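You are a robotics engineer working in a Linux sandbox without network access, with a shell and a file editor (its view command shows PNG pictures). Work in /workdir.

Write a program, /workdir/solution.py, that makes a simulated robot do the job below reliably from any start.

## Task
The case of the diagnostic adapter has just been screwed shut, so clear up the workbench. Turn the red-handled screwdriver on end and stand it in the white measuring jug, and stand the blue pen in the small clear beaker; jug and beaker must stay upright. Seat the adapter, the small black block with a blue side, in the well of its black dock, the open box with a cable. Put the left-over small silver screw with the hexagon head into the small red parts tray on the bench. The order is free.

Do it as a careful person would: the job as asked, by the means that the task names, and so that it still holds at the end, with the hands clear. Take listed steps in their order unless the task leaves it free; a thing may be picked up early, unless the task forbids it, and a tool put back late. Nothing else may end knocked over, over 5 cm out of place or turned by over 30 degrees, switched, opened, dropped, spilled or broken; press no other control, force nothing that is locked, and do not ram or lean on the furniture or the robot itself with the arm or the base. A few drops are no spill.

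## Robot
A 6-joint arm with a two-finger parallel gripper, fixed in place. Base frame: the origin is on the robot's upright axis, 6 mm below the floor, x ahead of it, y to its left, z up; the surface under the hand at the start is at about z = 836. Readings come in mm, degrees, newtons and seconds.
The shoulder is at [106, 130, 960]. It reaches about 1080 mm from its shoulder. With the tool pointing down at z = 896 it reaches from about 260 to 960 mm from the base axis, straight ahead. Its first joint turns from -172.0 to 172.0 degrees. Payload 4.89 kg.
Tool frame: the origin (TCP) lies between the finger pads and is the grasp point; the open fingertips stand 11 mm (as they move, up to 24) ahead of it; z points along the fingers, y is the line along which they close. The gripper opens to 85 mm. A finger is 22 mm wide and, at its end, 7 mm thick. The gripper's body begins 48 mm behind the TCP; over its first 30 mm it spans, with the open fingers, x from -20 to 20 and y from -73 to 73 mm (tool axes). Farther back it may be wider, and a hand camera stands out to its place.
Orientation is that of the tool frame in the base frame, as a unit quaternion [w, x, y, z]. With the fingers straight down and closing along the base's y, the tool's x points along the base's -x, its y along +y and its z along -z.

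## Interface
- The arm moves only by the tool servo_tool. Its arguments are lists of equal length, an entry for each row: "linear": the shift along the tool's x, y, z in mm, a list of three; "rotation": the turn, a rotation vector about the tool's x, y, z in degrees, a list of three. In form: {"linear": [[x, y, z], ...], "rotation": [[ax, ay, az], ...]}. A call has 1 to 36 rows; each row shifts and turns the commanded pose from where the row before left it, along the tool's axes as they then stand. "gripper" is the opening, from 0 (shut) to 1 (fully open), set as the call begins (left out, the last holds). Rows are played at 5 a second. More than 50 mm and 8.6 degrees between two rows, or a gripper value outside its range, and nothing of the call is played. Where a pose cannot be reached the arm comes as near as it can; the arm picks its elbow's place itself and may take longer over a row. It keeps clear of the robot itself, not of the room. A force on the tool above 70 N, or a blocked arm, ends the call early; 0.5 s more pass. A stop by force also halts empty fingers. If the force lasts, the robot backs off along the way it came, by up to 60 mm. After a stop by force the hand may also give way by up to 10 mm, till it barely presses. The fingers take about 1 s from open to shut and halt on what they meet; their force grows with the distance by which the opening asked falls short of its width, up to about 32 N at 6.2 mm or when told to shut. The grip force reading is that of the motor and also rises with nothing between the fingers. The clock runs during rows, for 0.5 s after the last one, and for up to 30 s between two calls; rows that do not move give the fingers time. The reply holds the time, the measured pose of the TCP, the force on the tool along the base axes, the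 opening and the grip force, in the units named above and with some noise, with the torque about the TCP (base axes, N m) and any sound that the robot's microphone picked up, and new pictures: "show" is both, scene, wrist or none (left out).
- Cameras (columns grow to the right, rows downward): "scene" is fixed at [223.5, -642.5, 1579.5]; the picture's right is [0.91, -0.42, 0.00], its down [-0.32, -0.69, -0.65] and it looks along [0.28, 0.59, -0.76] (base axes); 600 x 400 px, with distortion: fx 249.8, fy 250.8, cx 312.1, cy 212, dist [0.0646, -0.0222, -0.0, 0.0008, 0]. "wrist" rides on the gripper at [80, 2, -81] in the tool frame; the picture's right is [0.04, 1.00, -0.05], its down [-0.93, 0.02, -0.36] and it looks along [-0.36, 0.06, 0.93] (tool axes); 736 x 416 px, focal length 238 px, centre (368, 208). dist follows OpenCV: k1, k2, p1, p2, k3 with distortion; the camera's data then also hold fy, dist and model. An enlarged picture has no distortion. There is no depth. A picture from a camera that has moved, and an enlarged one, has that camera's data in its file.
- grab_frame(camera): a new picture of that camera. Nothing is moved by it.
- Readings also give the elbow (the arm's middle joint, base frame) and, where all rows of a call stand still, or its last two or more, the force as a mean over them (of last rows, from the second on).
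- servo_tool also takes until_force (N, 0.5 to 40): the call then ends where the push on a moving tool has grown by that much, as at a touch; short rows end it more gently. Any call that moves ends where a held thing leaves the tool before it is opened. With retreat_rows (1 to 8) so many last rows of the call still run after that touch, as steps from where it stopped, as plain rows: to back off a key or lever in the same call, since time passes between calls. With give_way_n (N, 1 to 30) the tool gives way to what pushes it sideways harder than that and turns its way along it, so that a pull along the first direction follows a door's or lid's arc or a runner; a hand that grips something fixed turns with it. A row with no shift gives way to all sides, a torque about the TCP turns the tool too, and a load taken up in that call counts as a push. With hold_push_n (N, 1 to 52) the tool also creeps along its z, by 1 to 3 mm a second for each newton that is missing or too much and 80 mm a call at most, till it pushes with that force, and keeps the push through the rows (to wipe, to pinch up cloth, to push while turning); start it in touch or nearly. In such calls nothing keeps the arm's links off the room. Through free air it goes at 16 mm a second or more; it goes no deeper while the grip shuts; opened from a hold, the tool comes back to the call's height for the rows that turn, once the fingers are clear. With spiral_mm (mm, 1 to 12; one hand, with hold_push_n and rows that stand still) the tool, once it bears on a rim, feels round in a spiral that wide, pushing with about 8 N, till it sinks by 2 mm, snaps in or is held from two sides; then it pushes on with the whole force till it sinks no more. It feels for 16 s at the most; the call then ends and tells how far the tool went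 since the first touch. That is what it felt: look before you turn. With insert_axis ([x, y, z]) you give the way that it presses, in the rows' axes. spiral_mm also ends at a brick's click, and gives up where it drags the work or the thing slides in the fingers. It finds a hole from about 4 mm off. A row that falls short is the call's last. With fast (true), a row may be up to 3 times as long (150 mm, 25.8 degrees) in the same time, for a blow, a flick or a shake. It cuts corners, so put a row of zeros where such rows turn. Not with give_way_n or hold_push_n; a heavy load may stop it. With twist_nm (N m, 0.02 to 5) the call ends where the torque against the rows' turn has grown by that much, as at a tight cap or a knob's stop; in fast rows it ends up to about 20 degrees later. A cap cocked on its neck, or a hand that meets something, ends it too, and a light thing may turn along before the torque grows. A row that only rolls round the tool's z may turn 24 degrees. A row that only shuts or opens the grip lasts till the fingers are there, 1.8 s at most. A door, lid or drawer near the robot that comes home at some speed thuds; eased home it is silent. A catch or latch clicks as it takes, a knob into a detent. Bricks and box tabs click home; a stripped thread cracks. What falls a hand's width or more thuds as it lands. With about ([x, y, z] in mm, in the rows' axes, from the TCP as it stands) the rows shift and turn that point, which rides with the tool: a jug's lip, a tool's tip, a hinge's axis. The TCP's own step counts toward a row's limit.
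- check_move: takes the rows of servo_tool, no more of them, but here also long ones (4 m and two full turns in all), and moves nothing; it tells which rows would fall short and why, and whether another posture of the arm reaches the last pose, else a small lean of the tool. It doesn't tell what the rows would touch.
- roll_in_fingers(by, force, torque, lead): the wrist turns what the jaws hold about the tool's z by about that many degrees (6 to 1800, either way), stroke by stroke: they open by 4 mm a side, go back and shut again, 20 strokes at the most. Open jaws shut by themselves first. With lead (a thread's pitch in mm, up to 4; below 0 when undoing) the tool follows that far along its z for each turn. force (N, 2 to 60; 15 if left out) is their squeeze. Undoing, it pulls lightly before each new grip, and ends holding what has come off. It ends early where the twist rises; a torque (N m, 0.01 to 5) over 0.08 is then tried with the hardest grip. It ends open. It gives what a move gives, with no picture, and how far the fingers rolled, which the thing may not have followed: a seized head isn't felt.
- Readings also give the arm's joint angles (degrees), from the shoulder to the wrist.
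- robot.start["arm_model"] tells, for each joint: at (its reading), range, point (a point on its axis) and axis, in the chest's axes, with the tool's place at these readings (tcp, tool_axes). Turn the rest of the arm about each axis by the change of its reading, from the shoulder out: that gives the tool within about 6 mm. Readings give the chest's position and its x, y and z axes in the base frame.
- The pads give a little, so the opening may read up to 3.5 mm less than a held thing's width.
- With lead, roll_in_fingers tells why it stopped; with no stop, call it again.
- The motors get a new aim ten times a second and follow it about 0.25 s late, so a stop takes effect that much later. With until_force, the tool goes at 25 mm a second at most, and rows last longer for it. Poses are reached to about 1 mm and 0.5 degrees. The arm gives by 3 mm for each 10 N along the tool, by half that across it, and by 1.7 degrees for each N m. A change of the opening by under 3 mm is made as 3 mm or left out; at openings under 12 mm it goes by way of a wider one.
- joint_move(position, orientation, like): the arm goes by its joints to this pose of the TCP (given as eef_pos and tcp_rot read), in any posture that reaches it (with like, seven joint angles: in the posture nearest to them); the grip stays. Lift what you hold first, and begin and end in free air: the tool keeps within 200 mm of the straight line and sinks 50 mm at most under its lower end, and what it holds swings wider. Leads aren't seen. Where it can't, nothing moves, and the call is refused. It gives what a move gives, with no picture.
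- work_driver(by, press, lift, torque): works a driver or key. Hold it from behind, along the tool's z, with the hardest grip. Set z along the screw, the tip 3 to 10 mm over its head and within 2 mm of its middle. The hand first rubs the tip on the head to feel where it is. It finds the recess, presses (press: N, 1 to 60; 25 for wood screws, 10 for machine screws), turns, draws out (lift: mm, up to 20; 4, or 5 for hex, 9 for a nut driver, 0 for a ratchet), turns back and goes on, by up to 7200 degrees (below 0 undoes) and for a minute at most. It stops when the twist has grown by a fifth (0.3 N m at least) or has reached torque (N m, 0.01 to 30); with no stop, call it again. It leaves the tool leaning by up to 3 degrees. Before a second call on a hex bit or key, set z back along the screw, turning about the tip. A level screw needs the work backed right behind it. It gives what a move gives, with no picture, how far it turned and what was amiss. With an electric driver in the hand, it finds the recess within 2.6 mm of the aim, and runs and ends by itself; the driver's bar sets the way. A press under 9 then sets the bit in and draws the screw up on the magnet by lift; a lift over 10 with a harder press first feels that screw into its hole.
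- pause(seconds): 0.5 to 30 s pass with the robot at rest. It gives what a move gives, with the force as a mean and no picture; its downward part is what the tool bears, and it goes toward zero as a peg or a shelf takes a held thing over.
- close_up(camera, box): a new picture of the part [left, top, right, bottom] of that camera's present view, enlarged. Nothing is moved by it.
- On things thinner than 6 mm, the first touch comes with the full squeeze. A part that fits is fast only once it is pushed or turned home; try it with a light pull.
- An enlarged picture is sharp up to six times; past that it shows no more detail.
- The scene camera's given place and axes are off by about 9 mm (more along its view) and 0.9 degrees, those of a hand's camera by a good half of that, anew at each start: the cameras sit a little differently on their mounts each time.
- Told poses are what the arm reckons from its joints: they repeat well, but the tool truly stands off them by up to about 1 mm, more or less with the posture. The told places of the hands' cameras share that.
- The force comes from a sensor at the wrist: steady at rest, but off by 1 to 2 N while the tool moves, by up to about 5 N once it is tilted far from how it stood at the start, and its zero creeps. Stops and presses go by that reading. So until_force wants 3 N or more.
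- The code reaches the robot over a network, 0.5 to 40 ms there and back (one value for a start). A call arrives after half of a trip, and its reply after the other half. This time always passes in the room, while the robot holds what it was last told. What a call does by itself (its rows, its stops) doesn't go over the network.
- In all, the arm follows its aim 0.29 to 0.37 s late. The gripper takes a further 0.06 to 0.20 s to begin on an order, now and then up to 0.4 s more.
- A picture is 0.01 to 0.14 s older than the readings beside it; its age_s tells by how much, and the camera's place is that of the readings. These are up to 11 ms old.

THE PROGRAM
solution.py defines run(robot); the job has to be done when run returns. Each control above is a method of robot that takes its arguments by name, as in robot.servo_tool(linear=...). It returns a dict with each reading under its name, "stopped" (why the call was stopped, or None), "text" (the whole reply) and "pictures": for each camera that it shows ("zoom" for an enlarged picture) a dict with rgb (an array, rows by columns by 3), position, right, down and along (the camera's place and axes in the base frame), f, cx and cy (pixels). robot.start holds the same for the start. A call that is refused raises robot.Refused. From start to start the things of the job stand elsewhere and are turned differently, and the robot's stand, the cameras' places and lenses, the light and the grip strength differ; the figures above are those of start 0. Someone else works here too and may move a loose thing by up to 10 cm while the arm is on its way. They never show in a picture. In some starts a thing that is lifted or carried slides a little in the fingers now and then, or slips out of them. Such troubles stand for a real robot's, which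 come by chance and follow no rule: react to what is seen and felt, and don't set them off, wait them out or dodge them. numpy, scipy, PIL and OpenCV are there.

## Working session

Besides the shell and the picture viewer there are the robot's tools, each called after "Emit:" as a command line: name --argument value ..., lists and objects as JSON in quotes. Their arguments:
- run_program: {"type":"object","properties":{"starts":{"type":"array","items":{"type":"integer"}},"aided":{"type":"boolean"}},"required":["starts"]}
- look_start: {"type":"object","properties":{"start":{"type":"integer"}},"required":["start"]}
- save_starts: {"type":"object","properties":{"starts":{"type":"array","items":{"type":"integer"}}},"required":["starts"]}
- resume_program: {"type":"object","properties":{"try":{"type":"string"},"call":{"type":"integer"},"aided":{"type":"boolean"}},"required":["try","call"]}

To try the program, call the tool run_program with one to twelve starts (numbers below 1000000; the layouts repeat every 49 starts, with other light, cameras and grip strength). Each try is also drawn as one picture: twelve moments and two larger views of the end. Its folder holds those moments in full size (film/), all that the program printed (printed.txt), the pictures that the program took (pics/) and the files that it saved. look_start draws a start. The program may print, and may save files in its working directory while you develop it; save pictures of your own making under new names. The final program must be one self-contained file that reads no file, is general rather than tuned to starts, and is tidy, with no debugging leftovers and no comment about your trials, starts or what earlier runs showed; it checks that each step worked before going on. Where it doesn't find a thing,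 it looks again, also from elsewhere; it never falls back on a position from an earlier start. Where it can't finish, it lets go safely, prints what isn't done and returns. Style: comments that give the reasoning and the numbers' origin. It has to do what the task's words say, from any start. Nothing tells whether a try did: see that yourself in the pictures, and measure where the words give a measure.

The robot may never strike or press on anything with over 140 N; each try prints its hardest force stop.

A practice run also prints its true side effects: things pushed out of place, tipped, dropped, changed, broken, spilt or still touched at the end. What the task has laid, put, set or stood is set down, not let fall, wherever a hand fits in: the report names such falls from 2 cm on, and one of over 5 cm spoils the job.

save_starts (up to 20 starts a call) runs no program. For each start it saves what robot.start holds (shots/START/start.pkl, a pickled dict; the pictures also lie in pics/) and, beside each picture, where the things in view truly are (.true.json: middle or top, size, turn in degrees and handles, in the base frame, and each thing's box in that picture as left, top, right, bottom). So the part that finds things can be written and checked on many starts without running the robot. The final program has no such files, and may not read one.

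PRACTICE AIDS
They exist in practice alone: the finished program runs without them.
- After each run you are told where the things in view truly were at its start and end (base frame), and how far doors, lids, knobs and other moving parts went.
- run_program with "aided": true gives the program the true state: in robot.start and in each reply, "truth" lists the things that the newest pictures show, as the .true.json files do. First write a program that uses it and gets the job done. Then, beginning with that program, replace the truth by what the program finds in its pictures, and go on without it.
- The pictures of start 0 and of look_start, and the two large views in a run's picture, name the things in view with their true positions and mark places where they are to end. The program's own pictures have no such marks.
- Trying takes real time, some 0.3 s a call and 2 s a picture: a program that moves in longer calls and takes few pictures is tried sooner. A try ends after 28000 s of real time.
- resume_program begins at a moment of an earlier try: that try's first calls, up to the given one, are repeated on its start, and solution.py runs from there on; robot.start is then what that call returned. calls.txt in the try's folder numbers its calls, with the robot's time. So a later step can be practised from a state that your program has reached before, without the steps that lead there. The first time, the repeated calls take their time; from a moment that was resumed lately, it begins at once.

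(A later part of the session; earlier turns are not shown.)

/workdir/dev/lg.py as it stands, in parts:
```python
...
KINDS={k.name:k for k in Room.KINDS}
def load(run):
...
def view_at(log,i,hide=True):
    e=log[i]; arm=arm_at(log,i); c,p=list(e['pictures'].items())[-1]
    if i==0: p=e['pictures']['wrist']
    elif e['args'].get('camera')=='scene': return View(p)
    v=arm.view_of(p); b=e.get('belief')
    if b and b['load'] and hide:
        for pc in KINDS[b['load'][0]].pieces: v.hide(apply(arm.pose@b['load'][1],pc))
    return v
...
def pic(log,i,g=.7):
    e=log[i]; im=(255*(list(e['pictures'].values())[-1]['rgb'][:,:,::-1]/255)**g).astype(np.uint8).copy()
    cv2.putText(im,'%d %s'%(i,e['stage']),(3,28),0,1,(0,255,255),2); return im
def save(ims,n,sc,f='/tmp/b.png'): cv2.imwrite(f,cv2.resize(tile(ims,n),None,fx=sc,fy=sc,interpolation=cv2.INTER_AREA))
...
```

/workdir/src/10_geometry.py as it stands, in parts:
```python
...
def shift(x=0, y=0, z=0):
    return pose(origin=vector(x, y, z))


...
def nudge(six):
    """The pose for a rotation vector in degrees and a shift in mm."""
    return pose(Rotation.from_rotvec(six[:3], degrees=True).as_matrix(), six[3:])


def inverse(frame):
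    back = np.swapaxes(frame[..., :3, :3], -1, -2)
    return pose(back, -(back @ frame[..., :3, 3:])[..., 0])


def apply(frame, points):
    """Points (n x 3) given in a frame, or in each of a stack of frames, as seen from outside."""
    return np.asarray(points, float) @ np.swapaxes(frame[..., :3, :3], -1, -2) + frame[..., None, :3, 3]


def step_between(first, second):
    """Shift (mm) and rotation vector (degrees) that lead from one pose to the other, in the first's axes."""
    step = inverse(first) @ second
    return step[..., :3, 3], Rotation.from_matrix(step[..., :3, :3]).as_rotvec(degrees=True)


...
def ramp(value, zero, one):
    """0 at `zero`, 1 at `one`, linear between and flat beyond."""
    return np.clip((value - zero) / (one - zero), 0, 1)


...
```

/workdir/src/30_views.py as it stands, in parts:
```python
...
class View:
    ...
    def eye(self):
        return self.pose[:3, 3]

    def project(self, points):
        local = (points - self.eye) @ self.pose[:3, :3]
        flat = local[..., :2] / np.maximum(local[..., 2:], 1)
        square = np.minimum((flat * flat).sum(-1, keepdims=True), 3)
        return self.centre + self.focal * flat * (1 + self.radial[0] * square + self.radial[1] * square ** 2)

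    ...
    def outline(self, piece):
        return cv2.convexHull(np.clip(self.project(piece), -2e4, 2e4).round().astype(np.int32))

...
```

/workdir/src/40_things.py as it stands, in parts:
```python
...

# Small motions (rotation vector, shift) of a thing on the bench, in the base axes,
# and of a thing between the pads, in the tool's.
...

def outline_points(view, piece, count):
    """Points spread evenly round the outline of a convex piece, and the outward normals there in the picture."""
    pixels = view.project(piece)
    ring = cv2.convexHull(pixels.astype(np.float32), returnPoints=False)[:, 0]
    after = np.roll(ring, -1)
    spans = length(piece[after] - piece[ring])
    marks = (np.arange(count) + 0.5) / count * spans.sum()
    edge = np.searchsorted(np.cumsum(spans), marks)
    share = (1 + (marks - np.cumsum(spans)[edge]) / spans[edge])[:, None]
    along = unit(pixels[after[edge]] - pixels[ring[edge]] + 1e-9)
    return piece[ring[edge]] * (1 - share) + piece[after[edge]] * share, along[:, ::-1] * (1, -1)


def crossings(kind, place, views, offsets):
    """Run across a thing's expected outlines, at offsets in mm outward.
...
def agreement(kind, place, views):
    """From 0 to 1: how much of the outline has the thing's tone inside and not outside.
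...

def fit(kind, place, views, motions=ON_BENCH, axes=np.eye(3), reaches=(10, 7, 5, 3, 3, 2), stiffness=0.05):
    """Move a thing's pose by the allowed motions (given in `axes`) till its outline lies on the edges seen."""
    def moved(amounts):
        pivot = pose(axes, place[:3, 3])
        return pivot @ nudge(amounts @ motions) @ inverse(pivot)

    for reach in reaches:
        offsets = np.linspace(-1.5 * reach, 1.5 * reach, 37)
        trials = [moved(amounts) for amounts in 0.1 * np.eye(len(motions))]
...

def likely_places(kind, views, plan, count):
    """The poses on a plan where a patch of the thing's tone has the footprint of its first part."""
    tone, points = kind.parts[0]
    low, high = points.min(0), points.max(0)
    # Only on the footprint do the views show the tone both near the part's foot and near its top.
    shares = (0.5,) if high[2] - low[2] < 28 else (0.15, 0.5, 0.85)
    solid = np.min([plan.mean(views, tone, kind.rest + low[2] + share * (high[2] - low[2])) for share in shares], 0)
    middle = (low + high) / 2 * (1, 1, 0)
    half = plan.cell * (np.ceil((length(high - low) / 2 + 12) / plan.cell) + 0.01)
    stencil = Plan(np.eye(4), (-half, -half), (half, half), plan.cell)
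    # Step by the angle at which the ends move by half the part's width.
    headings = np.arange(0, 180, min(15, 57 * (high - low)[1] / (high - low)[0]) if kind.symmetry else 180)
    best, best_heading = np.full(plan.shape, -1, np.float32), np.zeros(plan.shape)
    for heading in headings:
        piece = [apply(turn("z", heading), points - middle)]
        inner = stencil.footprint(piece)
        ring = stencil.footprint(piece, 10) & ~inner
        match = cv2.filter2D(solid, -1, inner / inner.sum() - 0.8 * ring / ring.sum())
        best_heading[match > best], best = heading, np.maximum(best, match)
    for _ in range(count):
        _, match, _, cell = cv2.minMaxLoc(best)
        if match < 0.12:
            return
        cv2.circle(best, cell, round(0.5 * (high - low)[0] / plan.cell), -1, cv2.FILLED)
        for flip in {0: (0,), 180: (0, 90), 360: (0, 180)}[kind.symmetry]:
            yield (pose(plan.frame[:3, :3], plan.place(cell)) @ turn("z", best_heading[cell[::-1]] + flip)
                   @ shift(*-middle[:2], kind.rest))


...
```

View /tmp/b.png

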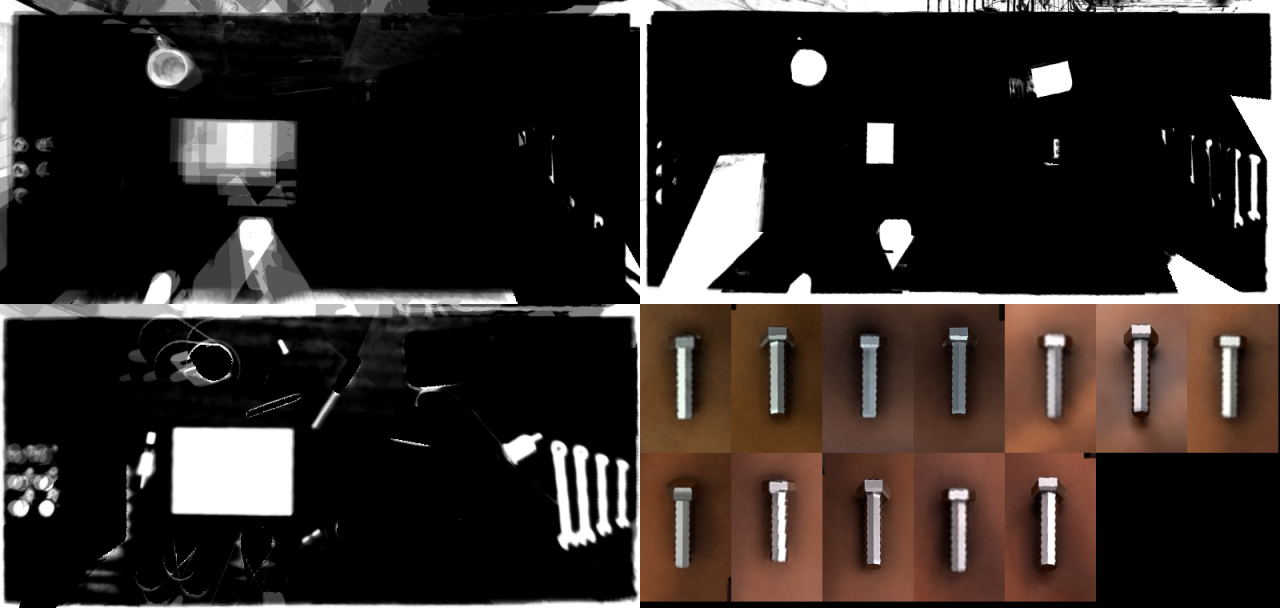

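```bash
cd /workdir; grep -A12 'TAKE PEN' runs/009_start5/trace.txt | tail -7 | cut -c1-120; grep -E 'gap 0 |grasp w 9' runs/009_start6/trace.txt; python - <<'E'
import sys; sys.path.insert(0,'dev')
from lg import *
log=load('runs/009_start5')
for i in(86,87,88,89): print(log[i]['text'][:330].replace('\n',' | '), len(log[i]['args']['linear']))
print(log[89].keys())
E
```

```text
 81 150.4   route 1 [-18  26  94 120  90 136] room 30 0.0s
 83 153.5   confirm pen 0.99 (1.1,0.4|-0)
 86 158.8   feel [ 0.1 -0.5  6.3] F [-0.1, 0.6, 1.4]
 88 162.2   gap 0 -> 9.1
 89 163.6    STOP: stopped in row 5: the held thing left the tool; the commanded pose is now the measured one
 89 163.6    INHAND off [ -1.1   0.2 -55.2  -0.4] gap 0.0
 89 163.6 PUT PEN
 25  52.8   gap 0 -> 45.9
 49  92.5   gap 0 -> 12.4
 67 127.8   grasp w 9 x -41 tilt 12 0.2s
 74 139.5   gap 0 -> 8.7
 84 156.2   grasp w 9 x -41 tilt 12 0.2s
 91 166.6   gap 0 -> 8.7
114 210.0   gap 0 -> 23.9
time_s: 158.8 | eef_pos: [698.7, -69.1, 849.3] | tcp_rot: [0.003, 0.975, 0.221, 0.001] | force: [-0.1, 0.6, 1.4] | ft_torque: [-0.04, -0.03, 0.0] | finger_gap: 22.8 | gripper_force: 0.0 | joint angles: [-18.1, 30.3, 0.0, 96.7, 127.2, 90.2, 136.4] | elbow: [265.9, -59.9, 1327.0] | joints allow a turn about the tool's z of: [30.0, -310.0] | chest pos 8
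time_s: 160.1 | eef_pos: [698.8, -68.8, 850.0] | tcp_rot: [0.003, 0.975, 0.221, 0.001] | force: [-0.3, 0.4, 0.6] | mean force: [-0.04, 0.33, 0.55] | ft_torque: [-0.06, -0.05, 0.02] | finger_gap: 22.8 | gripper_force: 0.0 | joint angles: [-18.1, 30.2, 0.0, 96.6, 127.1, 90.3, 136.4] | elbow: [265.9, -59.9, 1327.0] | joints allow a turn about the tool 3
time_s: 162.2 | eef_pos: [698.9, -68.8, 850.0] | tcp_rot: [0.001, 0.975, 0.221, -0.003] | force: [-0.4, 0.4, 0.4] | mean force: [-0.33, 0.33, 0.48] | ft_torque: [-0.06, -0.07, 0.0] | finger_gap: 9.1 | gripper_force: 39.5 | joint angles: [-18.1, 30.4, 0.0, 96.2, 126.4, 90.2, 136.4] | elbow: [267.0, -60.0, 1327.0] | joints allow a turn about the tool 4
time_s: 163.6 | eef_pos: [697.8, -68.4, 904.7] | tcp_rot: [-0.001, 0.975, 0.221, 0.003] | force: [-0.1, 0.1, 0.1] | mean force: [-0.1, 0.12, 0.42] | ft_torque: [0.01, -0.02, 0.0] | finger_gap: 0.0 | gripper_force: 32.3 | joint angles: [-18.3, 26.0, 0.0, 94.0, 120.3, 89.8, 136.2] | elbow: [239.1, -52.1, 1342.1] | joints allow a turn about the tool's 5
dict_keys(['stopped', 'text', 'time_s', 'eef_pos', 'tcp_rot', 'force', 'mean force', 'ft_torque', 'finger_gap', 'gripper_force', 'joint angles', 'elbow', "joints allow a turn about the tool's z of", 'chest position', 'chest axes', 'stopped in row 5', 'truth', 'pictures', 'call', 'args', 'stage', 'belief', 'T', 'R'])
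```

```bash
cd /workdir; python - <<'E'
s=open('src/40_things.py').read()
a=s.index('# Small motions'); b=s.index('def outline_points')
s=s[:a]+'''# How far a pose may be off: degrees about and mm along the axes of a frame at the thing.
ON_BENCH = np.array([0, 0, 30, 30, 30, 0])
ANYHOW = np.array([20, 20, 20, 20, 20, 20])
BETWEEN_PADS = np.array([0, 8, 0.5, 8, 0.5, 2])


'''+s[b:]
a=s.index('def fit('); b=s.index('def likely_places')
s=s[:a]+'''def fit(kind, place, views, play=ON_BENCH, pivot=None, reaches=(10, 7, 5, 3, 3, 2)):
    """Move a thing's pose within its play (about a pivot, else level at its middle) till its outline lies on edges."""
    pivot = shift(*place[:3, 3]) if pivot is None else pivot
    motions, total = np.diag(play)[play > 0], 0

    def moved(amounts):
        return pivot @ nudge(amounts @ motions) @ inverse(pivot)

    for reach in reaches:
        offsets = np.linspace(-1.5 * reach, 1.5 * reach, 37)
        trials = [moved(amounts) for amounts in 0.01 * np.eye(len(motions))]
        rows = []
        for view, rim, normals, scale, tones, _ in crossings(kind, place, views, offsets):
            # The edge is where the tone drops most from the 6 samples inside to the 6 outside.
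            sums = np.cumsum(np.pad(tones, ((0, 0), (1, 0))), 1)
            drops = (sums[:, 6:-7] - sums[:, :-13] - sums[:, 13:] + sums[:, 7:-6]) / 6
            drops *= 1 - 0.15 * (offsets[6:-6] / reach) ** 2
            pixels = view.project(rim)
            slopes = [((view.project(apply(trial, rim)) - pixels) * normals).sum(1) / scale / 0.01 for trial in trials]
            rows.append(np.column_stack([*slopes, offsets[6:-6][drops.argmax(1)], ramp(drops.max(1), 0.08, 0.5)]))
        if not rows:
            break
        rows = np.vstack(rows)
        slopes, misses, strengths = rows[:, :-2], rows[:, -2], rows[:, -1]
        amounts = np.zeros(len(motions))
        for _ in range(4):
            weights = strengths / (1 + ((misses - slopes @ amounts) / (0.4 * reach)) ** 2)
            amounts = np.linalg.solve(slopes.T * weights @ slopes + np.eye(len(motions)),
                                      slopes.T * weights @ misses - total)
        place, pivot, total = moved(amounts) @ place, moved(amounts) @ pivot, total + amounts
    return place


'''+s[b:]
open('src/40_things.py','w').write(s)
E
cat > dev/t7.py <<'E'
import sys; sys.path.insert(0,'dev')
from lg import *
rng=np.random.default_rng(0); ims=[]
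for r in sorted(glob.glob(sys.argv[1])):
    log=load(r)
    for i,e in enumerate(log):
        b=e.get('belief')
        if e['call']=='grab_frame' and b and b['load'] and b['load'][0] in sys.argv[2:] and b['gap']>2 and log[i-1]['call']=='close_up':
            k=KINDS[b['load'][0]]; v=view_at(log,i,False); piv=b['pose']@shift(z=20); P=b['pose']@b['load'][1]; o=[]
            for d in([0,0,0,0,0,0],[0,8,0,8,0,0],[0,-8,0,8,0,0],[0,8,0,-8,0,0]):
                N=piv@nudge(np.array(d,float))@inverse(piv)
                Q=fit(k,N@P,[v],BETWEEN_PADS,piv,(12,8,5,3,2,2,1.5,1.5,1))
                m,s=step_between(piv,Q@inverse(P)@piv); o.append('%.1f|%.1f,%.1f'%(s[1],m[0],m[2]))
            print(r[-2:],i,k.name,'%.2f'%agreement(k,P,[v]),*o)
            im=pic(log,i)
            for pc in k.pieces: cv2.polylines(im,[v.outline(apply(P,pc))],1,(0,255,0),1)
            ims.append(im[:,220:520])
save(ims[:10],5,.8)
E
python dev/t7.py 'runs/009*' adapter | head -4; python dev/t7.py 'runs/009*' pen screwdriver
```

```text
t2 30 adapter 0.40 8.3|25.6,-4.0 7.7|25.8,-2.0 -14.4|23.9,1.6 6.8|6.4,-6.2
t3 30 adapter 0.73 0.1|-2.8,0.3 2.2|-2.6,1.3 -12.0|0.3,-0.8 -0.2|-2.9,0.1
t4 30 adapter 0.60 -5.8|8.1,-1.4 -6.0|27.1,4.1 -6.1|27.7,2.1 5.0|5.5,-3.7
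t5 30 adapter 0.67 -0.2|-0.8,1.6 -0.2|-0.7,1.5 -16.2|9.7,1.9 -0.1|-0.3,1.0
t2 78 pen 0.87 11.6|2.7,-4.7 15.0|9.0,-1.8 6.6|10.1,-9.6 15.5|-5.9,-0.3
t2 100 screwdriver 0.92 0.6|-0.2,0.6 1.8|-0.4,0.9 -2.8|0.7,-0.2 2.6|-0.6,0.3
t3 81 pen 1.00 5.9|0.0,-0.5 8.0|7.6,-0.2 4.0|9.6,-2.2 6.6|-8.4,-0.2
t3 103 screwdriver 0.82 0.5|-0.8,-0.1 3.0|-1.1,0.3 -3.3|-0.1,-0.4 3.2|-1.1,-0.5
t4 75 pen 0.99 3.9|-2.3,0.0 6.0|8.7,0.6 2.0|8.3,-1.6 4.7|-7.0,-0.0
t5 116 screwdriver 1.00 -2.4|0.9,0.9 -0.7|0.5,1.3 -5.4|1.8,0.3 0.7|0.2,0.8
t6 119 screwdriver 0.93 -2.3|0.4,0.6 -0.7|-0.0,1.8 -7.9|2.1,0.4 2.2|-0.5,0.0
t7 80 pen 0.00 -0.0|0.0,-0.0 8.0|8.0,-0.0 -8.0|8.0,0.0 8.0|-8.0,-0.0
t7 102 screwdriver 0.92 -1.4|-1.1,0.1 0.5|-1.4,0.4 -4.4|-0.6,-0.0 1.4|-1.2,-0.3
```

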